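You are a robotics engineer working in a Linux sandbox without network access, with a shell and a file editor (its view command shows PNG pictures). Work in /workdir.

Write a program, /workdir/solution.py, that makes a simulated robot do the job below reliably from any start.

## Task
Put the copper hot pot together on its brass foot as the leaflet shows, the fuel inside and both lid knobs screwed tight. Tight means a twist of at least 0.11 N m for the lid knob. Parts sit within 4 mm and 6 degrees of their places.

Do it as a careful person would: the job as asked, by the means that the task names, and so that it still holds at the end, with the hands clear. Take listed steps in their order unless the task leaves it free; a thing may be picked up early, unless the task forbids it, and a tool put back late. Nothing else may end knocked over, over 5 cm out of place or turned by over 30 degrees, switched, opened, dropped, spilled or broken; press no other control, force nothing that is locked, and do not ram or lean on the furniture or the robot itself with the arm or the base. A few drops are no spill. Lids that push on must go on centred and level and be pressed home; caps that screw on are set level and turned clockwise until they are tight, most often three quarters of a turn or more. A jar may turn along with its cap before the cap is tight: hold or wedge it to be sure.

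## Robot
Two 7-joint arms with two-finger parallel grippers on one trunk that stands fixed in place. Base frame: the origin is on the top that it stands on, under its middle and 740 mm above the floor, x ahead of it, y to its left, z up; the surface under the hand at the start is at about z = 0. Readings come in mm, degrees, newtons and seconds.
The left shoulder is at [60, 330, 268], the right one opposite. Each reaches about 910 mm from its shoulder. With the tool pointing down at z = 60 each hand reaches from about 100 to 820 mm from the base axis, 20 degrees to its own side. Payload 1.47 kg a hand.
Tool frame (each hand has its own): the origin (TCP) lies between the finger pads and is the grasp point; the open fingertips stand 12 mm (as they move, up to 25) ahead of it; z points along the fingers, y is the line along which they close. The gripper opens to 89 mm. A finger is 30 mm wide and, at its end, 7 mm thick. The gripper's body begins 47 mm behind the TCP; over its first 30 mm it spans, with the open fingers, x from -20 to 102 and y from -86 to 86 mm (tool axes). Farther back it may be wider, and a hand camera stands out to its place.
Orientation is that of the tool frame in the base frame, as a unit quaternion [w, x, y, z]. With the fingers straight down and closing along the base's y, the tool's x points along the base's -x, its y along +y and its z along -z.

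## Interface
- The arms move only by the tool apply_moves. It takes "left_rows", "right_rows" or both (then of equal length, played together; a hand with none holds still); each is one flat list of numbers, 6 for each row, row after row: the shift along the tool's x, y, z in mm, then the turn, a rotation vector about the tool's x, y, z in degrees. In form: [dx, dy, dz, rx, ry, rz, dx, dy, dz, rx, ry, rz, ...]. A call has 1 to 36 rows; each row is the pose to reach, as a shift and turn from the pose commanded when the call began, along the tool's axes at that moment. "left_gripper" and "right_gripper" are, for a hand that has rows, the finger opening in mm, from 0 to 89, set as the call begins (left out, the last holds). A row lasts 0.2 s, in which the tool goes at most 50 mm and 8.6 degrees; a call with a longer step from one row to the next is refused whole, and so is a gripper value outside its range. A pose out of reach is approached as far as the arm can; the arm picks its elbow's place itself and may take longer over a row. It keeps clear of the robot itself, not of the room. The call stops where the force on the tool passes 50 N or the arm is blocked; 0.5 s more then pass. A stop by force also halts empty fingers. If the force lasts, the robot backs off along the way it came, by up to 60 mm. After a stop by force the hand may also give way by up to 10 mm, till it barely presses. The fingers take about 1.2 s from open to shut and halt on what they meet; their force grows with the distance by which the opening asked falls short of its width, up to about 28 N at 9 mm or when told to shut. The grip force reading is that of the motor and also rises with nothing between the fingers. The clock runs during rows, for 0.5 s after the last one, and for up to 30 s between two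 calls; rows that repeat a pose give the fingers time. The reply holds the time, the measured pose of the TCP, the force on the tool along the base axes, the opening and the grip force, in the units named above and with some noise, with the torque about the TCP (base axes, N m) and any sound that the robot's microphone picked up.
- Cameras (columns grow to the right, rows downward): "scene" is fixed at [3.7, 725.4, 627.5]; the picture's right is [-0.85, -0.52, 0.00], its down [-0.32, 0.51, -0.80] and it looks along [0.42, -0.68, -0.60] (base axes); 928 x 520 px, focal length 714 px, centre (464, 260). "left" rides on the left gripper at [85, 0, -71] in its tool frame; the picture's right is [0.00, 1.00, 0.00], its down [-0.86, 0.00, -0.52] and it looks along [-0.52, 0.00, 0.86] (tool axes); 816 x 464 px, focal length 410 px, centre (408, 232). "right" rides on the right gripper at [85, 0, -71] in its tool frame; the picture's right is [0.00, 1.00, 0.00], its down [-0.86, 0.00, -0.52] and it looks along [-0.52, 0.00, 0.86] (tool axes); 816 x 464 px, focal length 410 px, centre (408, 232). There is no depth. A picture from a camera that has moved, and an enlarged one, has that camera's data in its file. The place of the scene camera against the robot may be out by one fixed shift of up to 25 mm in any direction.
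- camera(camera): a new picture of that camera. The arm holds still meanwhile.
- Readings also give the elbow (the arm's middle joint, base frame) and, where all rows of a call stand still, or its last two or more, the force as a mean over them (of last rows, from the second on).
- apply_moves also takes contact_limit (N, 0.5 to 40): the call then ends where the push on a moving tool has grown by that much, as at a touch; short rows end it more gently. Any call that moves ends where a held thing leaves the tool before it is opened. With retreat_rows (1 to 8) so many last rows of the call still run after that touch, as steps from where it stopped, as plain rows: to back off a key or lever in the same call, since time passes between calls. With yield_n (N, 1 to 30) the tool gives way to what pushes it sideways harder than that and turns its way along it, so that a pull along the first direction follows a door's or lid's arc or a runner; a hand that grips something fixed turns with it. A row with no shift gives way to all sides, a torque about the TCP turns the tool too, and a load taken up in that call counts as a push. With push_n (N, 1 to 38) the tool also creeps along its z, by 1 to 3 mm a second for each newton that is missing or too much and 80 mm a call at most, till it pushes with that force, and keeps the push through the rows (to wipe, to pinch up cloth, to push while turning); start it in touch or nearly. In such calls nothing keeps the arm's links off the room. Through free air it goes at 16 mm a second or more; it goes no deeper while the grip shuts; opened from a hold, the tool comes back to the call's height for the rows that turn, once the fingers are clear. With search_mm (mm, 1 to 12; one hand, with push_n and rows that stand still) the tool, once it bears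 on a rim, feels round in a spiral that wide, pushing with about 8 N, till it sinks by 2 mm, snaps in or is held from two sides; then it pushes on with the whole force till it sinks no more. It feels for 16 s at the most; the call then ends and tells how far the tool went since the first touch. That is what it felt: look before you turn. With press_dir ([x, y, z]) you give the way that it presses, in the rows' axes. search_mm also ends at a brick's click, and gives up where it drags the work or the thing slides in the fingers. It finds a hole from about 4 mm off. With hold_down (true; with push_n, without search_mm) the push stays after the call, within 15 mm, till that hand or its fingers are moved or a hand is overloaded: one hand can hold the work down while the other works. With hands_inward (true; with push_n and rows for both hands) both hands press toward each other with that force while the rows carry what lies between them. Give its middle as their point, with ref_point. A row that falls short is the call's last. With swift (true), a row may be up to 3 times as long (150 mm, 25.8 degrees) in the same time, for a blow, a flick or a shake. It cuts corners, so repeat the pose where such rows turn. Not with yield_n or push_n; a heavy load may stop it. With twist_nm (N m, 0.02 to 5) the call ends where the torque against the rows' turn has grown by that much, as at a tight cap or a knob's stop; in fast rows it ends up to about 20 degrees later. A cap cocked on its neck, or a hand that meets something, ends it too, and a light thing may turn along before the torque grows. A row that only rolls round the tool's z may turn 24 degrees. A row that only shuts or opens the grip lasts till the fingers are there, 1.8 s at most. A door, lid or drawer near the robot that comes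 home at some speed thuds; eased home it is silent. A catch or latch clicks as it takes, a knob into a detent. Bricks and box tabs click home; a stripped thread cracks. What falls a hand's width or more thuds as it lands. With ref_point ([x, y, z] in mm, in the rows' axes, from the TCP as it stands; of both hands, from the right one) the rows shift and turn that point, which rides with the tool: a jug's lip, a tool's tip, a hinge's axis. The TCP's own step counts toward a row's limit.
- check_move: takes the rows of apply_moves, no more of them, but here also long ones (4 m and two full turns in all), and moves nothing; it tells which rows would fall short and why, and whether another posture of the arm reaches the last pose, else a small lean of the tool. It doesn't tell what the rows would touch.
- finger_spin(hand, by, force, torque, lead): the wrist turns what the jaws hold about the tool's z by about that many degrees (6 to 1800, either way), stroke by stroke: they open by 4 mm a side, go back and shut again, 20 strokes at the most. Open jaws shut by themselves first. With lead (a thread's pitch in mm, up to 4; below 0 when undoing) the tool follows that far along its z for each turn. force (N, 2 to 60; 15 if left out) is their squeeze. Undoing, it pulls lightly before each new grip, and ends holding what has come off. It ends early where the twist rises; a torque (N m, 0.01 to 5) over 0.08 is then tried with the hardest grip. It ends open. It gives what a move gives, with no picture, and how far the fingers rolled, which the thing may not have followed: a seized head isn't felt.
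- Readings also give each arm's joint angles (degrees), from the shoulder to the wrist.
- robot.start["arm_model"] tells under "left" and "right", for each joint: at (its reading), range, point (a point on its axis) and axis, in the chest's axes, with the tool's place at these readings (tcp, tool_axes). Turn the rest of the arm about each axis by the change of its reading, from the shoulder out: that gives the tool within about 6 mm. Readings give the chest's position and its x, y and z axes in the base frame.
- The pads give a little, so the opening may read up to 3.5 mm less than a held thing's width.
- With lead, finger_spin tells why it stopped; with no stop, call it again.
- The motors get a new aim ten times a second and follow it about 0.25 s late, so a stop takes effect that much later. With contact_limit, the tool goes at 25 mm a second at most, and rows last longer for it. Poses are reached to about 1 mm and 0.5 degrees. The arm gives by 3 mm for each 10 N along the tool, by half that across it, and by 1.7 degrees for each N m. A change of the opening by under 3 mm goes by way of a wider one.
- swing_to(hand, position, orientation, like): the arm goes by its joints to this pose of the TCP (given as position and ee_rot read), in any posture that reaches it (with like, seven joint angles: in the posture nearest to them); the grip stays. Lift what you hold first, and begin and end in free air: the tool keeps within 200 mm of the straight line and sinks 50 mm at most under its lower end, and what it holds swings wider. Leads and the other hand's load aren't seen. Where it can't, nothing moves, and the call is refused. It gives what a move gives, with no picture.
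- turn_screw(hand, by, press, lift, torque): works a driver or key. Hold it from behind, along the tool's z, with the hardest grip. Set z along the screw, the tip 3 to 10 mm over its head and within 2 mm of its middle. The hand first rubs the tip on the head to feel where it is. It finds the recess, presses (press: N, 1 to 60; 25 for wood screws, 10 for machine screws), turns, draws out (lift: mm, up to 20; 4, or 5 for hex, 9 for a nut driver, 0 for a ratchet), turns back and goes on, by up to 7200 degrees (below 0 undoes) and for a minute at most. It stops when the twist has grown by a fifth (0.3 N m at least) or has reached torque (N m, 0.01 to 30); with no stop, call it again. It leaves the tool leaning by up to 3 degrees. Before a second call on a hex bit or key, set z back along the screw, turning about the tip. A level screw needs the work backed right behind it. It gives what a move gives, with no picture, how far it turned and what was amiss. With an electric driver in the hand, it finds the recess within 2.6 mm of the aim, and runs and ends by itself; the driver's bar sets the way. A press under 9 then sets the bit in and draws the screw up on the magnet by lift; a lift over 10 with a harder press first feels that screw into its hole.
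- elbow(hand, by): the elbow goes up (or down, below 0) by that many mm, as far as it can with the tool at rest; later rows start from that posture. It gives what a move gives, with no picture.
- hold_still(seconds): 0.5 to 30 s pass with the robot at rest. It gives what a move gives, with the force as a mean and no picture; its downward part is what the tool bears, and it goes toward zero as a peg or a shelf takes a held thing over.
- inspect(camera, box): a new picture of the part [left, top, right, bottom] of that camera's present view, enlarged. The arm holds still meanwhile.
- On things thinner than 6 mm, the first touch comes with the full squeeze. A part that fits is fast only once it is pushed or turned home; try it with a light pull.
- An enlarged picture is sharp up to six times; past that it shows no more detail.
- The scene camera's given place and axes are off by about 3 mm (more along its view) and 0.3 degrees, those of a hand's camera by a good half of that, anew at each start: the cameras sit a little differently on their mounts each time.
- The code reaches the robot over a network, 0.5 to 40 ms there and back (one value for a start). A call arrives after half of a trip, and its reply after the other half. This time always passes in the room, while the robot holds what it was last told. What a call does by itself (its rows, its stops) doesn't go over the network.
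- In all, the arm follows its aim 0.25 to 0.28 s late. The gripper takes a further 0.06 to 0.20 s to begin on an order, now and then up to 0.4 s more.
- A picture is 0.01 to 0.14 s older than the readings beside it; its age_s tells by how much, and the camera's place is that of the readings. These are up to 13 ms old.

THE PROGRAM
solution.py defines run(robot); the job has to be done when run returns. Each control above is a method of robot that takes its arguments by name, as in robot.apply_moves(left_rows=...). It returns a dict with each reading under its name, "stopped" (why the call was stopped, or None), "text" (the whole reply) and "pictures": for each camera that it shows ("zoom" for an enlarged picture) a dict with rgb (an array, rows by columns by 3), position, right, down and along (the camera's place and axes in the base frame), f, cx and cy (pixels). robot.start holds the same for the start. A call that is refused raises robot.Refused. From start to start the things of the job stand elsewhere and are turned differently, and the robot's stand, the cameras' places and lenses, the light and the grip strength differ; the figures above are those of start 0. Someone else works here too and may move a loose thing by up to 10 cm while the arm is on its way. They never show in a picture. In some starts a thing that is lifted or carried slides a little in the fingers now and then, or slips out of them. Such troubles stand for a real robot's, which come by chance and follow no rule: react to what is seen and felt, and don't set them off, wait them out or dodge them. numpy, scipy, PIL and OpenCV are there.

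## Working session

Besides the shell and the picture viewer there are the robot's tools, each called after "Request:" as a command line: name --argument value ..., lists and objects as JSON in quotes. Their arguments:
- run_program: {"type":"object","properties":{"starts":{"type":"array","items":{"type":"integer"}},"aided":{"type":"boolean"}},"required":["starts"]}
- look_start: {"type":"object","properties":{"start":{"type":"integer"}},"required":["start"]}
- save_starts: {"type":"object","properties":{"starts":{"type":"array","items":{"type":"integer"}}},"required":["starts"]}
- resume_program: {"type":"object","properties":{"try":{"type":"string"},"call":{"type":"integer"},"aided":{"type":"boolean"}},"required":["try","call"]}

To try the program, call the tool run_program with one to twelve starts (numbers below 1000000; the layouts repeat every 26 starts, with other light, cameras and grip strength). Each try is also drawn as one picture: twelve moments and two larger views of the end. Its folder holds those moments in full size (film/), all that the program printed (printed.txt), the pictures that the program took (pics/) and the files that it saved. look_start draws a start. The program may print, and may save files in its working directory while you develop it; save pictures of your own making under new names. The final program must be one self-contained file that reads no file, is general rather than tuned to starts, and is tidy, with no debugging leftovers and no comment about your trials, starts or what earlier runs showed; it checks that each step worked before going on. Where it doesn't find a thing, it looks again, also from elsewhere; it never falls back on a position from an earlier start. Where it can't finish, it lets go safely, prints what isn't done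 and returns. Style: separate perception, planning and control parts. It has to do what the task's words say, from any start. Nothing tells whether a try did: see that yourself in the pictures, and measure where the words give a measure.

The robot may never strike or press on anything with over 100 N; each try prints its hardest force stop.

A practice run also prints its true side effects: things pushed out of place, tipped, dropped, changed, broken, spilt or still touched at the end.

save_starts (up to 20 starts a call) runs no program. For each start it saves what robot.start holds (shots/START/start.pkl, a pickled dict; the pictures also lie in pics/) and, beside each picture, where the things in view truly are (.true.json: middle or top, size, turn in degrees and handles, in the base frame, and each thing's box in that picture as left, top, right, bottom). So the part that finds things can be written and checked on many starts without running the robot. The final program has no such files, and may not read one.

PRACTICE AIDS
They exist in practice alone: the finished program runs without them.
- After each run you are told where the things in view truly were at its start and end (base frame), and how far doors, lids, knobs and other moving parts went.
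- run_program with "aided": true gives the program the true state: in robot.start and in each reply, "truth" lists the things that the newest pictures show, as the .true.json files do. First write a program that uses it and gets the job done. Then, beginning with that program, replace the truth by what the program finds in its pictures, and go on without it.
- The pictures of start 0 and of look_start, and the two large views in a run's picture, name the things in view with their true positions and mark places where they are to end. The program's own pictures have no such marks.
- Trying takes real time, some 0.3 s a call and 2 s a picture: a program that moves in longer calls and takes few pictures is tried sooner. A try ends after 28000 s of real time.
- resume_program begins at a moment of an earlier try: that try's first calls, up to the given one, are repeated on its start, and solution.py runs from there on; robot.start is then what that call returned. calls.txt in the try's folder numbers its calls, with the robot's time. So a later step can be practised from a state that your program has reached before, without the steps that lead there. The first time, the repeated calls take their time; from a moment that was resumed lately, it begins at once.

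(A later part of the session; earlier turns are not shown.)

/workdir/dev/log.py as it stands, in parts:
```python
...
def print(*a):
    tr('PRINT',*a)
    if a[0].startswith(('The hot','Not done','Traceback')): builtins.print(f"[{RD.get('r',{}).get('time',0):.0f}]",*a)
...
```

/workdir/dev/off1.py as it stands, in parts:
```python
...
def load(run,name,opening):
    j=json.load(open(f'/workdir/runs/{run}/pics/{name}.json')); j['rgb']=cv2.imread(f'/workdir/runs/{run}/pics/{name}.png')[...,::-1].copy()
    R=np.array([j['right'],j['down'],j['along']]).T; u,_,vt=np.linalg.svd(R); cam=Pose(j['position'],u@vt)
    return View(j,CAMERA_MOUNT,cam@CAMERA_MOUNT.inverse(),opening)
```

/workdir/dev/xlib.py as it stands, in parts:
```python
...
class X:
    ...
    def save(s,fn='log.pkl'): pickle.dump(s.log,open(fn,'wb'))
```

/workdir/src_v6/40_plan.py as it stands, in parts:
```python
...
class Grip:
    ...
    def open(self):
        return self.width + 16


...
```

```bash
cd /workdir && cat dev/stock.py && ls runs | tail -8 && python3 - <<'E'
import pickle,glob,numpy as np
np.set_printoptions(precision=1,suppress=True)
for f in sorted(glob.glob('runs/032_*/stock.pkl')):
    out,far,h=pickle.load(open(f,'rb'))
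    print(f,'far',far,'h',h)
    for n,t,fl,d in out:
        print('  ',n,'true',[round(float(x),2) for x in t],'false',[(round(float(m),2),np.round(p).tolist()) for m,p in fl][:3],'dist',[round(float(x),1) for x in d])
E
```

```text
def run(robot):
    job=Assembly(robot); truth={}
    call=Arm.call
    def c(self,control,**k):
        r=call(self,control,**k)
        for x in r.get('truth') or []: truth[(x['name'],tuple(np.round(np.array(x['centre'])[:2]/15)))]=x['centre']
        return r
    Arm.call=c
    views=job.survey(); job.survey=lambda:views; job.take_stock(); job.use(None)
    out=[]
    for shape in dict.fromkeys([FOOT]+[s.shape for s in STEPS]):
        T=[p for (n,_),p in truth.items() if n==shape.name]
        off=lambda p:min([level_distance(p,t) for t in T],default=999)
        C=find_candidates(views,shape)
        good=[m for m,p in C if off(p.p)<15]; bad=[(m,p) for m,p in C if off(p.p)>=15]
        got=[off(b.pose.p) for b in job.scene.loose if b.shape is shape]
        out.append((shape.name,good,[(m,p.p) for m,p in bad],got))
    pickle.dump((out,job.scene.room.far_edge,job.scene.room.heights),open('stock.pkl','wb')); pickle.dump((LOG,FITS),open('log.pkl','wb'))
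031_start2047
031_start2049
032_start2014
032_start2015
032_start2016
032_start2020
032_start2022
032_start2025
runs/032_start2014/stock.pkl far 712.0 h [[280. 280. 280. ... 280. 280. 280.]
 [280. 280. 280. ... 280. 280. 280.]
 [280. 280. 280. ... 280. 280. 280.]
 ...
 [280. 280. 280. ... 280. 280. 280.]
 [280. 280. 280. ... 280. 280. 280.]
 [280. 280. 280. ... 280. 280. 280.]]
   brass foot true [0.98] false [(0.08, [285.0, 132.0, 0.0]), (0.04, [300.0, 244.0, 0.0]), (0.02, [372.0, 389.0, 0.0])] dist [4.0]
   fuel cup true [1.5] false [(0.6, [518.0, -700.0, 0.0]), (0.44, [519.0, -598.0, 0.0]), (0.4, [466.0, 333.0, 0.0])] dist [3.2]
   fuel tablet true [1.68] false [] dist [2.9]
   vented stand true [0.94] false [(0.29, [324.0, 158.0, 0.0]), (0.28, [275.0, 170.0, 0.0]), (0.24, [267.0, 242.0, 0.0])] dist [3.2]
   copper bowl true [0.92] false [(0.41, [292.0, 200.0, 0.0]), (0.15, [296.0, -480.0, 0.0]), (0.15, [302.0, -150.0, 0.0])] dist [3.6]
   copper chimney true [0.99] false [(0.27, [438.0, 370.0, 0.0]), (0.14, [353.0, 158.0, 0.0]), (0.14, [445.0, 576.0, 0.0])] dist [3.6]
   ring lid true [1.57] false [(0.45, [268.0, 363.0, 0.0]), (0.12, [618.0, 156.0, 0.0]), (0.1, [500.0, 303.0, 0.0])] dist [3.2]
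   lid knob true [1.5, 1.35] false [(0.32, [420.0, 474.0, 0.0]), (0.25, [221.0, -560.0, 0.0]), (0.25, [430.0, 483.0, 0.0])] dist [3.3, 2.7]
   brass damper true [1.18] false [(0.12, [256.0, 314.0, 0.0]), (0.1, [292.0, 318.0, 0.0]), (0.1, [231.0, 318.0, 0.0])] dist [3.2]
runs/032_start2015/stock.pkl far 712.0 h [[280. 280. 280. ... 280. 280. 280.]
 [280. 280. 280. ... 280. 280. 280.]
 [280. 280. 280. ... 280. 280. 280.]
 ...
 [280. 280. 280. ... 280. 280. 280.]
 [280. 280. 280. ... 280. 280. 280.]
 [280. 280. 280. ... 280. 280. 280.]]
   brass foot true [0.78] false [(0.07, [310.0, -72.0, 0.0]), (0.07, [330.0, 110.0, 0.0]), (0.03, [315.0, -244.0, 0.0])] dist [0.0]
   fuel cup true [1.54] false [(0.24, [467.0, -781.0, 0.0]), (0.24, [46.0, 12.0, 0.0]), (0.22, [467.0, -572.0, 0.0])] dist [3.6]
   fuel tablet true [1.64] false [] dist [4.0]
   vented stand true [0.86] false [(0.47, [438.0, 221.0, 0.0]), (0.31, [324.0, -96.0, 0.0]), (0.26, [320.0, -59.0, 0.0])] dist [2.2]
   copper bowl true [1.2] false [(0.53, [298.0, -44.0, 0.0]), (0.26, [304.0, -440.0, 0.0]), (0.12, [68.0, -280.0, 0.0])] dist [0.0]
   copper chimney true [1.13] false [(0.29, [464.0, 48.0, 0.0]), (0.23, [464.0, -49.0, 0.0]), (0.22, [448.0, 300.0, 0.0])] dist [5.0]
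   ring lid true [1.43] false [(0.24, [313.0, 78.0, 0.0]), (0.07, [624.0, -116.0, 0.0]), (0.05, [613.0, 273.0, 0.0])] dist [2.9]
   lid knob true [1.35, 1.25] false [(0.33, [465.0, 202.0, 0.0]), (0.27, [490.0, 196.0, 0.0]), (0.26, [468.0, 191.0, 0.0])] dist [4.9, 1.7]
   brass damper true [1.24] false [(0.2, [280.0, 14.0, 0.0]), (0.14, [308.0, 132.0, 0.0]), (0.1, [273.0, 49.0, 0.0])] dist [3.2]
runs/032_start2016/stock.pkl far 712.0 h [[280. 280. 280. ... 280. 280. 280.]
 [280. 280. 280. ... 280. 280. 280.]
 [280. 280. 280. ... 280. 280. 280.]
 ...
 [280. 280. 280. ... 280. 280. 280.]
 [280. 280. 280. ... 280. 280. 280.]
 [280. 280. 280. ... 280. 280. 280.]]
   brass foot true [0.48] false [(0.13, [335.0, 136.0, 0.0]), (0.05, [285.0, 106.0, 0.0]), (0.03, [495.0, 562.0, 0.0])] dist [2.7]
   fuel cup true [1.41] false [(0.67, [516.0, -650.0, 0.0]), (0.55, [390.0, -680.0, 0.0]), (0.5, [508.0, -550.0, 0.0])] dist [2.9]
   fuel tablet true [1.55] false [] dist [2.5]
   vented stand true [0.48] false [(0.27, [262.0, 425.0, 0.0]), (0.25, [342.0, 161.0, 0.0]), (0.21, [257.0, 220.0, 0.0])] dist [0.7]
   copper bowl true [0.78] false [(0.55, [304.0, 195.0, 0.0]), (0.21, [358.0, -111.0, 0.0]), (0.16, [394.0, -395.0, 0.0])] dist [2.1]
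   copper chimney true [1.01] false [(0.34, [333.0, 191.0, 0.0]), (0.19, [324.0, 558.0, 0.0]), (0.16, [371.0, 162.0, 0.0])] dist [1.6]
   ring lid true [1.39] false [(0.39, [278.0, 418.0, 0.0]), (0.13, [378.0, -546.0, 0.0]), (0.12, [621.0, 232.0, 0.0])] dist [2.5]
   lid knob true [1.47, 1.47] false [(0.35, [468.0, 448.0, 0.0]), (0.29, [401.0, -698.0, 0.0]), (0.27, [228.0, -515.0, 0.0])] dist [2.7, 2.1]
   brass damper true [0.97] false [(0.35, [250.0, -527.0, 0.0]), (0.1, [230.0, 398.0, 0.0]), (0.08, [275.0, 357.0, 0.0])] dist [5.2]
runs/032_start2020/stock.pkl far 712.0 h [[280. 280. 280. ... 280. 280. 280.]
 [280. 280. 280. ... 280. 280. 280.]
 [280. 280. 280. ... 280. 280. 280.]
 ...
 [280. 280. 280. ... 280. 280. 280.]
 [280. 280. 280. ... 280. 280. 280.]
 [280. 280. 280. ... 280. 280. 280.]]
   brass foot true [0.87] false [(0.1, [188.0, -31.0, 0.0]), (0.02, [288.0, 84.0, 0.0]), (0.02, [406.0, -208.0, 0.0])] dist [0.5]
   fuel cup true [1.26] false [(0.59, [508.0, -207.0, 0.0]), (0.52, [438.0, 98.0, 0.0]), (0.28, [46.0, -18.0, 0.0])] dist [3.0]
   fuel tablet true [1.52] false [] dist [2.3]
   vented stand true [1.04] false [(0.33, [188.0, -68.0, 0.0]), (0.27, [238.0, 240.0, 0.0]), (0.23, [208.0, -102.0, 0.0])] dist [0.5]
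   copper bowl true [0.84] false [(0.69, [208.0, 22.0, 0.0]), (0.19, [388.0, -360.0, 0.0]), (0.17, [343.0, 412.0, 0.0])] dist [0.5]
   copper chimney true [1.01] false [(0.28, [430.0, 152.0, 0.0]), (0.25, [429.0, 73.0, 0.0]), (0.2, [371.0, 454.0, 0.0])] dist [1.6]
   ring lid true [1.39] false [(0.45, [264.0, 199.0, 0.0]), (0.06, [400.0, 184.0, 0.0]), (0.05, [624.0, -16.0, 0.0])] dist [2.9]
   lid knob true [1.36, 1.23] false [(0.22, [134.0, 22.0, 0.0]), (0.22, [448.0, 275.0, 0.0]), (0.22, [463.0, 290.0, 0.0])] dist [2.4, 4.1]
   brass damper true [] false [(0.15, [258.0, 190.0, 0.0]), (0.11, [273.0, 265.0, 0.0]), (0.09, [264.0, 152.0, 0.0])] dist []
runs/032_start2022/stock.pkl far 672.0 h [[280. 280. 280. ... 280. 280. 280.]
 [280. 280. 280. ... 280. 280. 280.]
 [280. 280. 280. ... 280. 280. 280.]
 ...
 [280. 280. 280. ... 280. 280. 280.]
 [280. 280. 280. ... 280. 280. 280.]
 [280. 280. 280. ... 280. 280. 280.]]
   brass foot true [0.61] false [(0.12, [265.0, 136.0, 0.0]), (0.04, [203.0, 169.0, 0.0]), (0.02, [498.0, 152.0, 0.0])] dist [4.7]
   fuel cup true [1.26] false [(0.74, [460.0, -652.0, 0.0]), (0.61, [444.0, -540.0, 0.0]), (0.54, [348.0, -673.0, 0.0])] dist [4.6]
   fuel tablet true [1.67] false [] dist [3.9]
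   vented stand true [1.17] false [(0.33, [270.0, 134.0, 0.0]), (0.29, [266.0, 75.0, 0.0]), (0.25, [260.0, 181.0, 0.0])] dist [2.5]
   copper bowl true [0.48] false [(0.27, [328.0, -548.0, 0.0]), (0.22, [342.0, -106.0, 0.0]), (0.14, [259.0, -400.0, 0.0])] dist [3.0]
   copper chimney true [0.81] false [(0.17, [395.0, 384.0, 0.0]), (0.12, [220.0, 130.0, 0.0]), (0.11, [307.0, 171.0, 0.0])] dist [2.1]
   ring lid true [1.54] false [(0.43, [244.0, 432.0, 0.0]), (0.2, [337.0, -526.0, 0.0]), (0.08, [448.0, 468.0, 0.0])] dist [3.2]
   lid knob true [1.44, 1.18] false [(0.32, [357.0, -695.0, 0.0]), (0.28, [180.0, -513.0, 0.0]), (0.26, [422.0, 503.0, 0.0])] dist [4.5, 4.3]
   brass damper true [1.1] false [(0.34, [203.0, -530.0, 0.0]), (0.11, [201.0, 405.0, 0.0]), (0.11, [239.0, 372.0, 0.0])] dist [2.5]
runs/032_start2025/stock.pkl far 712.0 h [[280. 280. 280. ... 280. 280. 280.]
 [280. 280. 280. ... 280. 280. 280.]
 [280. 280. 280. ... 280. 280. 280.]
 ...
 [280. 280. 280. ... 280. 280. 280.]
 [280. 280. 280. ... 280. 280. 280.]
 [280. 280. 280. ... 280. 280. 280.]]
   brass foot true [1.06] false [(0.16, [258.0, -184.0, 0.0]), (0.06, [222.0, -137.0, 0.0]), (0.04, [374.0, 6.0, 0.0])] dist [1.5]
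   fuel cup true [1.46] false [(0.38, [374.0, 2.0, 0.0]), (0.26, [48.0, -10.0, 0.0]), (0.22, [470.0, -781.0, 0.0])] dist [2.1]
   fuel tablet true [1.72] false [] dist [1.6]
   vented stand true [0.87] false [(0.26, [286.0, -128.0, 0.0]), (0.26, [286.0, -54.0, 0.0]), (0.2, [270.0, -244.0, 0.0])] dist [3.6]
   copper bowl true [1.27] false [(0.25, [303.0, -440.0, 0.0]), (0.11, [395.0, -596.0, 0.0]), (0.11, [424.0, 66.0, 0.0])] dist [0.7]
   copper chimney true [0.92] false [(0.66, [378.0, 57.0, 0.0]), (0.18, [257.0, -270.0, 0.0]), (0.18, [543.0, 344.0, 0.0])] dist [3.2]
   ring lid true [1.59] false [(0.55, [198.0, 83.0, 0.0]), (0.07, [618.0, -134.0, 0.0]), (0.05, [580.0, 134.0, 0.0])] dist [1.8]
   lid knob true [1.52, 1.26] false [(0.25, [364.0, -4.0, 0.0]), (0.21, [378.0, 132.0, 0.0]), (0.16, [370.0, 107.0, 0.0])] dist [1.8, 3.2]
   brass damper true [0.92] false [(0.15, [208.0, 132.0, 0.0]), (0.12, [207.0, 30.0, 0.0]), (0.11, [178.0, 139.0, 0.0])] dist [3.9]
```

```bash
cd /workdir && diff -r src src_v6; cat build.sh
```

```text
diff -r src/30_find.py src_v6/30_find.py
5c5
< TABLE_LOW, TABLE_HIGH = np.array([-40.0, -860.0]), np.array([720.0, 860.0])
---
> TABLE_LOW, TABLE_HIGH = np.array([-40.0, -560.0]), np.array([720.0, 860.0])
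diff -r src/60_task.py src_v6/60_task.py
96c96
<             for bearing in (np.arange(-30, 100, 40) + shift) * arm.side:
---
>             for bearing in (np.arange(-30, 100 if arm.side > 0 else 20, 40) + shift) * arm.side:
#!/bin/sh
# ./build.sh -> final file; ./build.sh x -> with dev/x.py appended
cat src/*.py > solution.py
for f in "$@"; do cat dev/$f.py >> solution.py; done
python3 -c "compile(open('solution.py').read(),'solution.py','exec')"
```

```bash
cd /workdir && ls runs | grep 2020; ls runs/032_start2020 runs/032_start2020/pics | head -60; cat runs/032_start2020/printed.txt | head; sed -n 1,260p src/60_task.py
```

```text
028_start2020
032_start2020
runs/032_start2020:
calls.txt
film
film.png
log.pkl
pics
printed.txt
solution.py
stock.pkl
trace.txt

runs/032_start2020/pics:
000_left.json
000_left.png
000_right.json
000_right.png
000_scene.json
000_scene.png
004_right.json
004_right.png
007_right.json
007_right.png
011_right.json
011_right.png
014_right.json
014_right.png
020_left.json
020_left.png
023_left.json
023_left.png
027_left.json
027_left.png
030_left.json
030_left.png
# ======================================================================================
# Control: getting about, looking and handling
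# ======================================================================================

SEEN = 0.6                  # least support of a fit that is believed
FOUND = 0.48                # the same for a part in any pose, whose outline has fainter edges
SURE = 0.75                 # least support that rules out a part lying askew


class Worker:
    """Both arms, of which one works while the other is parked."""

    def __init__(self, robot):
        readings = dict(robot.start)
        self.arms = [Arm(robot, name, readings) for name in ("right", "left")]
        self.scene = Scene()
        self.planner = Planner(self.scene, self.arms)
        self.load = None
        self.lost = None        # where the part that is wanted was last seen, if it is missing
        self.tried = []         # where it has been looked for in vain

    # ---- getting about ---------------------------------------------------------------

    def use(self, arm):
        for other in self.arms:
            if other is not arm and not other.parked:
                self.park(other)

    def park(self, arm):
        bearing = 60 * arm.side
        place = arm.shoulder + 330 * heading(bearing)
        goal = Pose([*place[:2], 330], tool_down(bearing + np.clip(arm.wrist, -100, 100)))
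        with suppress(OutOfReach):
            self.travel(arm, goal)
        if arm.is_contorted or np.linalg.norm(arm.tool.p - goal.p) > 10:
            arm.unwind(goal)
        arm.parked = True

    def is_loaded(self, arm):
        return self.load is not None and self.load.arm is arm

    def way(self, arm, goal):
        """A path to the goal that keeps clear of everything; a low one for a load, if the arm can follow it."""
        points = self.load.points if self.is_loaded(arm) else hand_points(MAX_OPENING)
        trip = (arm.shoulder, arm.aim, goal, arm.wrist, self.scene.room, points, self.scene.others())
        low = low_routes(*trip) if self.is_loaded(arm) else ()
        return next(filter(arm.can_follow, low), None) or route(*trip)

    def travel(self, arm, goal):
        arm.move(self.way(arm, goal), None if self.is_loaded(arm) else MAX_OPENING)

    def go_to_view(self, arm, poses, point=None, wish=lambda yaw: 0.0):
        """Look from about one of the poses; wish is a further cost of their yaws. Returns the arm that went."""
        checks = Counter()
        for each, pose in self.planner.views(arm, poses, point, wish):
            checks[each] += 1
            if checks[each] <= 16:
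                self.use(each)
                if each.can_follow(self.way(each, pose)):
                    self.travel(each, pose)
                    return each
        raise OutOfReach("no place to look from is in reach")

    def go_near(self, arm, body, side=None, period=360):
        """Go to a close view of the body, from that side if it can be done. Returns the arm that went."""
        point = body.middle + body.shape.size * UP if body.on_its_feet else None
        if side is None:
            return self.go_to_view(arm, [close_view(body, yaw) for yaw in YAWS], point)
        poses = [close_view(body, side + by) for by in YAWS]
        return self.go_to_view(arm, poses, point, lambda yaw: 0.02 * abs(wrap(yaw - side, period)))

    def views_round(self, point, distance, radius, apart):
        """Views of a place, each from a new side, for as long as an arm gets to one."""
        def crowding(side):
            return sum(ramp(abs(wrap(side - earlier)), apart, 0.5 * apart) for earlier in sides)

        arm, sides, failures = self.planner.best_arm(point), [], 0
        while failures < 2:
            try:
                arm = self.go_to_view(arm, [viewpoint(point, distance, yaw) for yaw in YAWS], point, crowding)
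            except OutOfReach:
                failures += 1
                self.use(None)
            else:
                view = arm.look(point, radius)
                sides.append(view.side(point))
                yield view

    # ---- finding things --------------------------------------------------------------

    def survey(self, radius=350.0, shift=0.0):
        """Wide pictures of the whole table, taken by each arm as it swings outward."""
        views = []
        for arm in self.arms:
            self.use(arm)
            for bearing in (np.arange(-30, 100, 40) + shift) * arm.side:
                place = arm.shoulder + radius * heading(bearing)
                self.travel(arm, Pose([*place[:2], 400], tool_down(bearing + 90 * arm.side)))
                views.append(arm.look())
        return views

    def map_room(self, views):
        bases = [Body(ARM_BASE, upright([*arm.shoulder[:2], 0])) for arm in self.arms]
        for view in views:
            self.scene.room.carve(view, self.scene.others() + bases)

    def take_stock(self):
        """Find all the parts, the surest first so that no place is given to two of them."""
        views, loose = self.survey(), self.scene.loose
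        wanted = [FOOT] + [step.shape for step in STEPS]
        found = [(merit, Body(shape, pose))
                 for shape in dict.fromkeys(wanted) for merit, pose in find_candidates(views, shape)]
        for merit, body in sorted(found, key=lambda entry: -entry[0]):
            if merit > 0.2 and body.shape in wanted and not any(body.overlaps(other) for other in loose):
                wanted.remove(body.shape)
                loose.append(body)
        self.map_room(views)

    def calibrate(self, arm):
        """Find the camera's true pose on the hand from three views of a wide part, if one is in reach."""
        self.use(arm)
        for body, poses in [] if arm.calibrated else self.planner.calibrations(arm)[:6]:
            if all(arm.can_reach([pose]) for pose in poses):
                break
        else:
            return
        views, fits, near = [], [], self.scene.near(body)
        for pose in poses:
            self.travel(arm, pose)
            views.append(arm.look_at(body, 20))
            fits.append(fit_standing(views[-1], body.shape, body.pose, near, search=20))
            if fits[-1].support < SEEN:
                self.forget(body)
                raise Setback(f"the {body.shape.name} is not where it was")
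        mount, place, spread = fit_mount(views, body, [fit.pose for fit in fits], near, arm.mount)
        if spread > 0.3:
            raise Setback("the views for the camera's place do not agree")
        arm.mount, arm.calibrated = mount, True
        body.pose = Pose(place, body.pose.R)

    def forget(self, body):
        if body in self.scene.loose:
            self.scene.loose.remove(body)

    def lose(self, body):
        self.forget(body)
        self.lost = body.middle * (1, 1, not body.on_its_feet)

    def examine(self, arm, body, side=None):
        """Look closely at a part that should stand on the table; True if it does."""
        arm = self.go_near(arm, body, side)
        guess = upright(body.pose.p, body.pose.yaw)
        fit = fit_standing(arm.look_at(body, 25), body.shape, guess, self.scene.near(body), search=20)
        if fit.support < SURE:
            return False
        body.pose = fit.pose
        if body.shape in RODS:
            self.measure_yaw(arm, body, arm.look_at(body, 25))
        return True

    def look_closely(self, shape, place, reach):
        """The part, if it stands or lies within reach of the place."""
        standing, others = Body(shape, upright([*place[:2], 0])), self.scene.around(place)
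        round_it = self.views_round(place, 240 + shape.size, reach + shape.size, 70)
        views = list(islice(round_it, 1))
        if views and not any(standing.overlaps(other) for other in others):
            fit = fit_standing(views[0], shape, standing.pose, others, search=reach)
            if fit.support >= SURE:
                return Body(shape, fit.pose)
        views += islice(round_it, 2)
        fit = fit_fallen(views, shape, place, reach, others)
        return Body(shape, fit.pose) if fit.support >= FOUND else None

    def look_over(self, shape, body):
        """Where the part may have landed on or against the body."""
        others = self.scene.around(body.middle)
        top = max(other.top for other in others if level_distance(other.middle, body.middle) < 30)
        point, reach = np.array([*body.middle[:2], top / 2]), body.shape.radius + shape.size + 15
        views = list(islice(self.views_round(point, 330 + top / 2, reach + 20, 90), 4))
        fit = fit_fallen(views, shape, point, reach, others)
        return Body(shape, fit.pose).middle if fit.support >= 0.7 * FOUND else None

    def leads(self, shape, place):
        """Ever more places where a lost part may be: round where it was, on the pot, on the whole table."""
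        def on_the_mat(views, count):
            for merit, pose in find_candidates(views, shape, self.scene.others(), self.tried)[:count]:
                if merit > 0.08:
                    self.tried.append(Body(shape, pose))
                    yield self.tried[-1].middle, views

        if place is not None:
            if place[2] > 0:
                yield place, []
            views = []
            for view in islice(self.views_round(place * (1, 1, 0), 420, 400, 90), 2):
                views.append(view)
                yield from on_the_mat(views, 2)
            wide = [body for body in self.scene.around(place) if body in self.scene.loose and body.shape.radius > 40]
            for body in self.scene.built[:1] + wide:
                lead = self.look_over(shape, body)
                if lead is not None:
                    yield lead, []
        for radius, shift in ((350, 0), (430, 15), (280, -10)):
            yield from on_the_mat(self.survey(radius, shift), 3)

    def search(self, shape):
        for lead, views in self.leads(shape, self.lost):
            body = self.look_closely(shape, lead, 15 + 0.6 * shape.size)
            if body and not any(body.overlaps(other) for other in self.scene.others() if other.shape is shape):
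                self.scene.loose.append(body)
                self.lost, self.tried = None, []
                self.map_room(views)
                return body
        self.tried = []
        raise GraveSetback(f"the {shape.name} is not to be found")

    def measure_yaw(self, arm, body, view):
        """Find the lid's studs or the bowl's handles: plainly in one view, or alike from two sides."""
        near, earlier = self.scene.near(body), []
        for _ in range(4):
            placed = fit_standing(view, body.shape, body.pose, near, search=3)
            fit = fit_yaw(view, Body(body.shape, placed.pose), RODS[body.shape], near)
            side, yaw = view.side(body.pose.p), fit.pose.yaw
            askew, likely = wrap(side - yaw, 180), fit.support >= 0.4 and fit.points >= 20
            plain = fit.support >= 0.5 and (body.shape is LID or abs(askew) < 35)   # a handle must face the camera
            if likely and (plain or any(abs(wrap(yaw - y, 180)) < 2 and abs(wrap(side - s)) > 10 for s, y in earlier)):
                body.pose = fit.pose
                return
            if likely:
                earlier.append((side, yaw))
            arm = self.go_near(arm, body, yaw - np.copysign(15, askew) if likely else side + 65, 180)
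            view = arm.look_at(body, 25)
        raise Setback(f"the fittings of the {body.shape.name} cannot be made out")

    # ---- taking and putting ----------------------------------------------------------

    def first_in_reach(self, body, options):
        """The first of the transfers that the arm can truly do, or None."""
        @lru_cache(None)
        def can_pick(arm, yaw, lean):
            grasp = grasp_pose(body.shape, body.pose, yaw, lean)
            return arm.can_reach([grasp.shifted(100 * UP), grasp.shifted(-2 * UP)])

        @lru_cache(None)
        def can_place(arm, target, yaw, lean, stroke):
            ends = [grasp_pose(body.shape, upright(np.subtract(target, 3 * UP)), yaw - by, lean) for by in (0, stroke)]
            return arm.can_reach([ends[0].shifted(100 * UP), *ends])

        for option in options:
            if option.cost > options[0].cost + 4 or can_pick.cache_info().misses + can_place.cache_info().misses > 30:
                break
            self.use(option.arm)
            if can_pick(option.arm, option.yaw, option.lean) and can_place(
                    option.arm, tuple(option.target), option.final_yaw, option.lean, option.stroke):
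                return option
        return None

    def grip(self, body, transfer):
        """Close the fingers on an upright part, after a last look from just above it."""
        arm, shape, grip = transfer.arm, body.shape, GRIPS[body.shape]
```

```bash
cd /workdir && cat runs/032_start2020/trace.txt | head -30; grep -i -n damper shots/18/pics/000_scene.true.json | head -3; python3 - <<'E'
import json
d=json.load(open('shots/18/pics/000_scene.true.json'))
print(type(d))
L=d if isinstance(d,list) else d.get('things',d)
for t in L:
    print(t.get('name'),t.get('centre'))
E
python3 - <<'E'
from PIL import Image
import glob
fs=sorted(f for f in glob.glob('/workdir/runs/032_start2020/pics/*.png') if 'scene' in f or not f.split('/')[-1].startswith('000'))
W,H=544,310
im=Image.new('RGB',(3*W,3*H))
for i,f in enumerate(fs[:9]):
    im.paste(Image.open(f).resize((W,H)),((i%3)*W,(i//3)*H))
im.save('/workdir/v/s2020.png')
E
```

```text
[   7.4]   mv r 34 {'right_gripper': 89.0} -> [ 362.4 -155.2  399.1] yaw -60 J7 -86 w 88.7 F [0.0, -0.3, 0.0] Tz 0.02    c<follow<move<travel J [ 16 -23   9 111   4  91  86]
[   8.1]   mv r 1 {} -> [ 362.5 -155.2  399.4] yaw -60 J7 -86 w 88.7 F [0.2, -0.4, 0.2] Tz 0.01    c<follow<rest<look J [ 16 -23   9 111   4  91  86]
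[   8.1] look 0 survey<run<<module>
[  10.3]   mv r 8 {'right_gripper': 89.0} -> [ 405.5 -393.2  399.2] yaw 260 J7 -92 w 88.7 F [-0.4, -0.4, -0.6] Tz -0.02    c<follow<move<travel J [ -1 -23  -6 111  -2  91  92]
[  11.1]   mv r 1 {} -> [ 405.5 -393.2  399.1] yaw 260 J7 -92 w 88.7 F [-0.4, 0.5, 0.4] Tz 0.0    c<follow<rest<look J [ -1 -23  -6 111  -2  91  92]
[  11.1] look 1 survey<run<<module>
[  13.3]   mv r 8 {'right_gripper': 89.0} -> [ 285.7 -600.2  401.2] yaw 220 J7 -100 w 88.7 F [0.6, -0.1, -0.7] Tz -0.03    c<follow<move<travel J [-17 -25 -23 110  -9  93 100]
[  14.0]   mv r 1 {} -> [ 286.1 -599.8  401.1] yaw 220 J7 -100 w 88.7 F [-0.1, 0.0, 0.4] Tz 0.0    c<follow<rest<look J [-17 -25 -23 110  -9  93 100]
[  14.0] look 2 survey<run<<module>
[  16.4]   mv r 8 {'right_gripper': 89.0} -> [  59.7 -680.5  402.6] yaw 180 J7 -110 w 88.7 F [-0.2, -0.3, 0.6] Tz 0.04    c<follow<move<travel J [-34 -32 -37 109 -19  96 110]
[  17.1]   mv r 1 {} -> [  60.2 -680.5  402.4] yaw 180 J7 -110 w 88.7 F [0.1, -0.8, 0.3] Tz 0.0    c<follow<rest<look J [-34 -31 -37 109 -19  96 110]
[  17.1] look 3 survey<run<<module>
[  19.1]   mv r 7 {'right_gripper': 89.0} -> [ 223.1 -614.1  330.7] yaw 200 J7 -114 w 88.7 F [-0.8, -0.2, 0.2] Tz 0.0    c<follow<move<travel J [-25 -33 -25 127 -14  84 114]
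[  23.4]   mv l 19 {'left_gripper': 89.0} -> [363.3 155.  400.8] yaw 60 J7 77 w 88.9 F [-0.5, 0.1, -0.2] Tz -0.03    c<follow<move<travel J [ -7 -26  27 110  11  93  77]
[  24.2]   mv l 1 {} -> [363.3 155.3 400.7] yaw 60 J7 77 w 88.9 F [-0.3, -0.2, 0.2] Tz 0.02    c<follow<rest<look J [ -7 -26  27 110  11  93  77]
[  24.2] look 4 survey<run<<module>
[  26.4]   mv l 8 {'left_gripper': 89.0} -> [404.3 391.3 401.6] yaw 100 J7 85 w 88.9 F [-0.5, -0.6, 1.0] Tz -0.05    c<follow<move<travel J [-24 -23  10 110   4  92  85]
[  27.1]   mv l 1 {} -> [404.2 391.5 401.7] yaw 100 J7 85 w 88.9 F [0.7, 0.1, -0.1] Tz -0.01    c<follow<rest<look J [-24 -23  10 110   4  92  85]
[  27.1] look 5 survey<run<<module>
[  29.5]   mv l 8 {'left_gripper': 89.0} -> [284.6 597.3 401.7] yaw 140 J7 93 w 88.9 F [-0.2, -0.2, 0.3] Tz -0.03    c<follow<move<travel J [-41 -23  -6 111  -2  92  92]
[  30.2]   mv l 1 {} -> [284.9 597.1 401.7] yaw 140 J7 93 w 88.9 F [-0.3, 0.1, 0.5] Tz 0.03    c<follow<rest<look J [-41 -23  -6 111  -2  92  92]
[  30.2] look 6 survey<run<<module>
[  32.6]   mv l 8 {'left_gripper': 89.0} -> [ 58.  680.2 399.3] yaw 180 J7 100 w 88.9 F [-0.3, 0.8, -0.3] Tz 0.03    c<follow<move<travel J [-58 -25 -23 110  -9  93 100]
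[  33.3]   mv l 1 {} -> [ 58.4 680.2 399.1] yaw 180 J7 100 w 88.9 F [0.0, 0.4, -0.5] Tz 0.01    c<follow<rest<look J [-58 -25 -23 110  -9  93 100]
[  33.3] look 7 survey<run<<module>
[  40.4]   mv l 7 {'left_gripper': 89.0} -> [224.9 616.5 327.9] yaw 160 J7 105 w 88.9 F [0.0, -0.1, 0.0] Tz 0.0    c<follow<move<travel J [-47 -29  -9 127  -4  81 104]
1:{"time_s": 0.0, "things": [{"name": "brass foot", "centre": [258.0, 198.0, 7.0], "size": [146.0, 146.0, 14.0], "yaw": -81.0, "tilt": 0, "foot_top_z": [0.0, 14.0], "box": [409, 242, 500, 323]}, {"name": "fuel cup", "centre": [454.0, 288.0, 11.0], "size": [52.0, 52.0, 22.0], "yaw": -56.0, "tilt": 0, "foot_top_z": [0.0, 22.0], "box": [479, 165, 509, 195]}, {"name": "fuel tablet", "centre": [408.0, 210.0, 9.0], "size": [39.0, 39.0, 18.0], "yaw": 104.0, "tilt": 0, "foot_top_z": [0.0, 18.0], "box": [499, 209, 522, 233]}, {"name": "vented stand", "centre": [395.0, 425.0, 29.0], "size": [92.0, 92.0, 58.0], "yaw": 92.0, "tilt": 0, "foot_top_z": [0.0, 58.0], "box": [387, 121, 440, 182]}, {"name": "copper bowl", "centre": [236.0, 422.0, 38.0], "size": [162.0, 162.0, 75.0], "yaw": -101.0, "tilt": 0, "foot_top_z": [0.0, 75.0], "box": [310, 159, 396, 246]}, {"name": "copper chimney", "centre": [433.0, 115.0, 35.0], "size": [49.0, 49.0, 70.0], "yaw": 104.0, "tilt": 0, "foot_top_z": [0.0, 70.0], "box": [548, 212, 581, 259]}, {"name": "ring lid", "centre": [180.0, -32.0, 16.0], "size": [162.0, 162.0, 31.0], "yaw": 14.0, "tilt": 0, "foot_top_z": [0.0, 31.0], "box": [478, 358, 591, 467]}, {"name": "brass damper", "centre": [523.0, -186.0, 16.0], "size": [46.0, 46.0, 32.0], "yaw": -122.0, "tilt": 0, "foot_top_z": [0.0, 32.0], "box": [737, 306, 769, 333]}, {"name": "lid knob", "centre": [481.0, -69.0, 13.0], "size": [25.0, 25.0, 25.0], "yaw": -103.0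, "tilt": 0, "foot_top_z": [0.0, 25.0], "box": [667, 281, 684, 299]}, {"name": "lid knob", "centre": [340.0, 72.0, 13.0], "size": [25.0, 25.0, 25.0], "yaw": 32.0, "tilt": 0, "foot_top_z": [0.0, 25.0], "box": [541, 285, 557, 303]}, {"name": "pierced corn round", "centre": [229.0, 682.0, 17.0], "size": [43.0, 43.0, 25.0], "yaw": 107.0, "tilt": 0, "foot_top_z": [4.0, 29.0]}, {"name": "pierced corn round", "centre": [157.0, 682.0, 17.0], "size": [43.0, 43.0, 25.0], "yaw": 90.0, "tilt": 0, "foot_top_z": [4.0, 29.0], "box": [204, 147, 214, 168]}, {"name": "copper pot leaflet", "centre": [632.0, 160.0, 133.0], "size": [420.0, 193.0, 265.0], "yaw": -89.0, "tilt": 0, "foot_top_z": [0.0, 265.0], "box": [490, 0, 735, 264]}, {"name": "pierced lotus slice", "centre": [208.0, 795.0, 12.0], "size": [52.0, 52.0, 15.0], "yaw": 141.0, "tilt": 0, "foot_top_z": [4.0, 19.0], "box": [199, 98, 213, 124]}, {"name": "pierced corn round", "centre": [303.0, 682.0, 17.0], "size": [43.0, 43.0, 25.0], "yaw": 124.0, "tilt": 0, "foot_top_z": [4.0, 29.0]}, {"name": "fish cake tube", "centre": [131.0, 795.0, 17.0], "size": [28.0, 28.0, 26.0], "yaw": 141.0, "tilt": 0, "foot_top_z": [4.0, 30.0]}]}
<class 'dict'>
brass foot [258.0, 198.0, 7.0]
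fuel cup [454.0, 288.0, 11.0]
fuel tablet [408.0, 210.0, 9.0]
vented stand [395.0, 425.0, 29.0]
copper bowl [236.0, 422.0, 38.0]
copper chimney [433.0, 115.0, 35.0]
ring lid [180.0, -32.0, 16.0]
brass damper [523.0, -186.0, 16.0]
lid knob [481.0, -69.0, 13.0]
lid knob [340.0, 72.0, 13.0]
pierced corn round [229.0, 682.0, 17.0]
pierced corn round [157.0, 682.0, 17.0]
copper pot leaflet [632.0, 160.0, 133.0]
pierced lotus slice [208.0, 795.0, 12.0]
pierced corn round [303.0, 682.0, 17.0]
fish cake tube [131.0, 795.0, 17.0]
```

View /workdir/v/s2020.png

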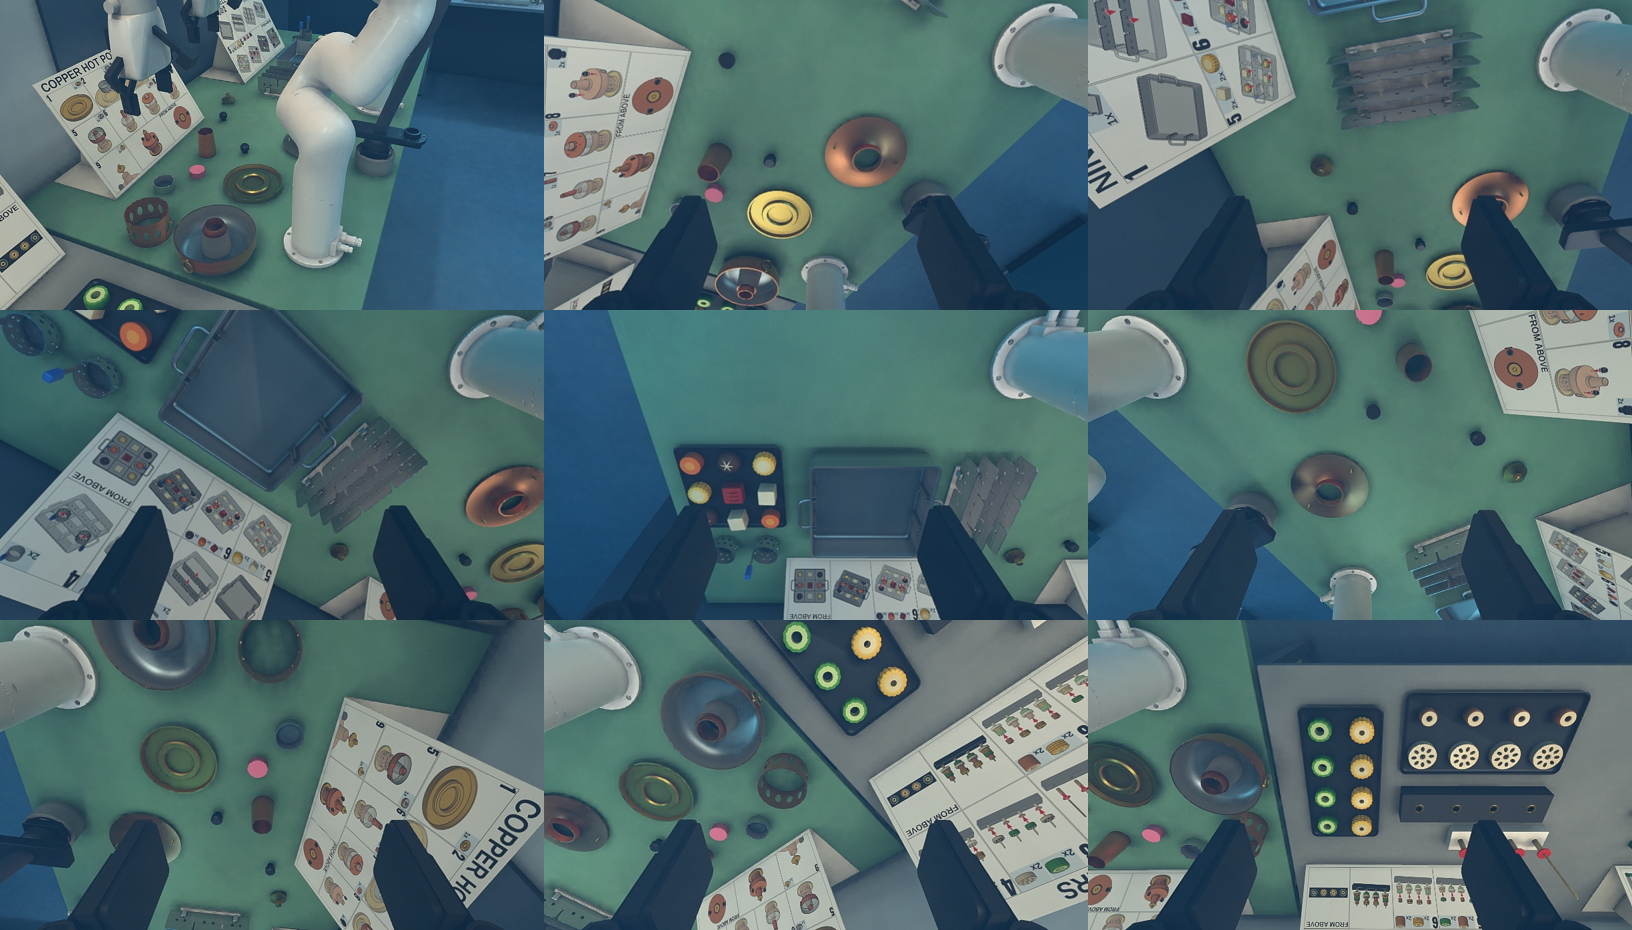

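```bash
cd /workdir && cat src/30_find.py
```

```text
# ======================================================================================
# Perception: finding parts on the table
# ======================================================================================

TABLE_LOW, TABLE_HIGH = np.array([-40.0, -860.0]), np.array([720.0, 860.0])


def likeness(view, shape, places, known):
    """How well each place shows the part's colour, and no known body, with bare mat all round it."""
    radius, height = shape.patch
    result = np.zeros(len(places))
    middles = places + height * UP
    pixels = view.project(middles)
    near = ((pixels > 0) & (pixels < view.size)).all(1) & (np.linalg.norm(middles - view.camera.p, axis=1) < 850)
    places = places[near, None]
    pixels = view.project(places + circle(radius, height, 10))
    inside = ((pixels > 0) & (pixels < view.size)).all(2)
    colour = sample(view.tint, pixels).sum(1) / np.maximum(inside.sum(1), 1)[:, None]
    alike = np.exp(-0.5 * (((colour - shape.tint) / (0.16, 0.12, 0.3)) ** 2).sum(1))
    covered = (inside - sample(np.maximum(view.mat, view.silhouettes(known, 0)), pixels)).mean(1)
    around = sample(view.mat, view.project(places + circle(shape.radius + 9, height, 12))).mean(1)
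    result[near] = alike * covered * around
    return result


def find_candidates(views, shape, known=(), tried=(), count=5):
    """Where the part may stand, apart from known bodies and tried places: (merit, pose), the likeliest first."""
    step = min(shape.radius / 3, 7)
    places = grid(*(np.arange(low, high, step) for low, high in zip(TABLE_LOW, TABLE_HIGH)), [0])
    for body in (*known, *tried):
        places = places[level_distance(places, body.pose.p) > 0.7 * (body.shape.radius + shape.radius)]
    scores = np.array([likeness(view, shape, places, known) for view in views])
    merits = np.sort(scores, 0)[-2:].sum(0)
    search = 0.25 * shape.radius + 6
    shifts = grid(span(search, 1.5), span(search, 1.5), [0])
    candidates = []
    for _ in range(count):
        best = merits.argmax()
        if merits[best] < 0.1:
            break
        found = [found for index in np.argsort(-scores[:, best])[:2] if scores[index, best] > 0.03
                 for found in best_shifts(views[index], shape, upright(places[best]), (), shifts, 1.5)]
        if found:
            candidates.append((merits[best] * max(edges for edges, _ in found), found[0][1]))
        merits[np.linalg.norm(places - places[best], axis=1) < 1.2 * shape.radius + 8] = 0
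    return sorted(candidates, key=lambda candidate: -candidate[0])
```

```bash
cd /workdir && cat dev/lv.py; cat dev/log.py | head -70
```

```text
import sys,pickle,glob; sys.path.insert(0,'/workdir')
from solution import *
np.set_printoptions(precision=1,suppress=True,linewidth=200)
def log(run):
    LOG,FITS=pickle.load(open(f'/workdir/runs/{run}/log.pkl','rb'))
    def view(i):
        e=LOG[i]; v=View(dict(rgb=cv2.imdecode(e[1],1),f=e[2],cx=e[3][0],cy=e[3][1]),Pose(),Pose(e[6],e[7]),e[8]); v.camera=Pose(e[4],e[5]); v.who=e[0]; return v
    return view,len(LOG),FITS
def sheet(ims,cols,scale=.5,path='/workdir/v/a.png'):
    ims=[cv2.resize(i,None,fx=scale,fy=scale,interpolation=cv2.INTER_AREA) for i in ims]; ims+= [0*ims[0]]*(-len(ims)%cols)
    cv2.imwrite(path,np.vstack([np.hstack(ims[i:i+cols]) for i in range(0,len(ims),cols)]))
def fake(run,layout):
    class Rb: pass
    rb=Rb(); rb.start=pickle.load(open(f'/workdir/shots/{layout}/start.pkl','rb'))
    job=Assembly(rb); view,n,F=log(run)
    job.survey=lambda *a:[view(i) for i in range(6)]
    job.take_stock(); return job,view


# ---- dev logging ----
import pickle,sys,traceback,time as _time,builtins
np.set_printoptions(precision=1,suppress=True,linewidth=200)
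LOG=[]; TR=open('trace.txt','w'); RD={}
def tr(*a):
    builtins.print(f"[{RD.get('r',{}).get('time',0):6.1f}]",*a,file=TR,flush=True)
def print(*a):
    tr('PRINT',*a)
    if a[0].startswith(('The hot','Not done','Traceback')): builtins.print(f"[{RD.get('r',{}).get('time',0):.0f}]",*a)
def caller(n=3): return '<'.join(f.name for f in traceback.extract_stack()[::-1][2:2+n])
_look=Arm.look
def look(self,*a,**k):
    v=_look(self,*a,**k); v.id=len(LOG)
    LOG.append((f"{v.id} {caller()}",cv2.imencode('.jpg',v.rgb,[1,97,cv2.IMWRITE_JPEG_SAMPLING_FACTOR,cv2.IMWRITE_JPEG_SAMPLING_FACTOR_444])[1],v.focal,v.centre,v.camera.p,v.camera.R,v.tool.p,v.tool.R,v.opening)); tr('look',LOG[-1][0]); return v
Arm.look=look
_call=Arm.call
def call(self,control,**k):
    RD['r']=self.readings
    r=_call(self,control,**k)
    if control=='apply_moves':
        o={a:b for a,b in k.items() if 'rows' not in a}
        tr('  mv',self.name[0],len(k[self.name+'_rows'])//6,o,'->',self.tool.p,f"yaw {tool_yaw(self.tool):.0f} J7 {self.wrist:.0f} w {self.opening}",'F',self.reading('ft_force'),'Tz',self.reading('wrist_torque')[2],r['stopped'] or '',r.get('sound') or '','SHORT' if 'out of reach' in r['text'] else '',caller(4),'J',np.array(self.reading('joint angles')).astype(int))
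    if control=='check_move' and 'fall short' in r['text']: tr('  check',self.name[0],r['text'].split('(')[-1][:90])
    return r
Arm.call=call
FITS=[]
def wrapfit(name):
    f=globals()[name]
    def g(view,what,*a,**k):
        t=_time.process_time(); r=f(view,what,*a,**k); sh=getattr(what,'shape',what)
        guess=what.pose if isinstance(what,Body) else a[0]
        FITS.append((name,getattr(view,'id',-1),sh.name,guess.p,guess.R,r.pose.p,r.pose.R,r.support))
        tr(' ',name,getattr(view,'id',-1),sh.name,'guess',guess.p,'->',r.pose.p,f"yaw {r.pose.yaw:.1f} tilt {r.pose.tilt:.1f} sup {r.support:.2f} n {r.points} cpu {_time.process_time()-t:.1f}"); return r
    globals()[name]=g
for n in ('fit_standing','fit_held','fit_yaw'): wrapfit(n)
_plan=Worker.first_in_reach
def first_in_reach(self,body,options):
    r=_plan(self,body,options)
    tr('plan',body.shape.name,body.pose.p,r and (r.arm.name,f"cost {r.cost:.2f} best {options[0].cost:.2f} yaw {r.yaw:.0f} lean {r.lean} final {r.final_yaw:.0f} stroke {r.stroke}",r.target),len(options)); return r
Worker.first_in_reach=first_in_reach
FALLEN=[]; _ff=fit_fallen
def fit_fallen(views,shape,place,reach,others):
    t=_time.process_time(); r=_ff(views,shape,place,reach,others); b=Body(shape,r.pose)
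    truth=[(x['centre'],x.get('tilt')) for x in RD['r'].get('truth') or [] if x['name']==shape.name]
    FALLEN.append(([v.id for v in views],shape.name,place,reach,[(o.shape.name,o.pose.p,o.pose.R) for o in others],truth,r.pose.p,r.pose.R,r.support))
    tr('FALLEN',len(FALLEN)-1,[v.id for v in views],shape.name,'at',place,f'reach {reach:.0f} ->',b.middle,f"tilt {b.pose.tilt:.0f} sup {r.support:.2f} cpu {_time.process_time()-t:.0f}",'truth',truth); return r
_rescues=Planner.rescues
def rescues(self,body):
    t=_time.process_time(); r=_rescues(self,body)
    tr('RESCUES',len(r),[(o.arm.name[0],f"{o.cost:.1f} w{o.width} lean {np.degrees(np.arccos(-o.grasp.R[2,2])):.0f} rest {righting(body.pose.axis@o.grasp.R)[1]:.1f}") for o in r[:2]],f"cpu {_time.process_time()-t:.0f}"); return r
Planner.rescues=rescues
_sits=Assembly.sits
def sits(self,step,body):
    r=_sits(self,step,body); tr('SITS',body.shape.name,r,body.pose.p-self.scene.built[0].pose.p,f"yaw {body.pose.yaw:.1f}"); return r
Assembly.sits=sits
_kh=Assembly.knob_is_home
def knob_is_home(self,arm,knob):
    r=_kh(self,arm,knob); lid=self.scene.part(LID); tr('KNOB',r,'lid',lid.pose.p-self.scene.built[0].pose.p,f"twist {wrap(lid.pose.yaw-self.scene.part(BOWL).pose.yaw,180):.1f} r {level_distance(knob.pose.p,lid.pose.p):.1f} z {knob.pose.p[2]-lid.pose.p[2]:.1f}"); return r
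Assembly.knob_is_home=knob_is_home
_tw=Arm.twist
def twist(self):
    r=_tw(self); tr(f'TWIST {r:.3f}'); return r
Arm.twist=twist
_run=run
def run(robot):
    try: _run(robot)
    except Exception: print(traceback.format_exc())
    finally: pickle.dump((LOG,FITS),open('log.pkl','wb')); pickle.dump(FALLEN,open('fallen.pkl','wb'))
```

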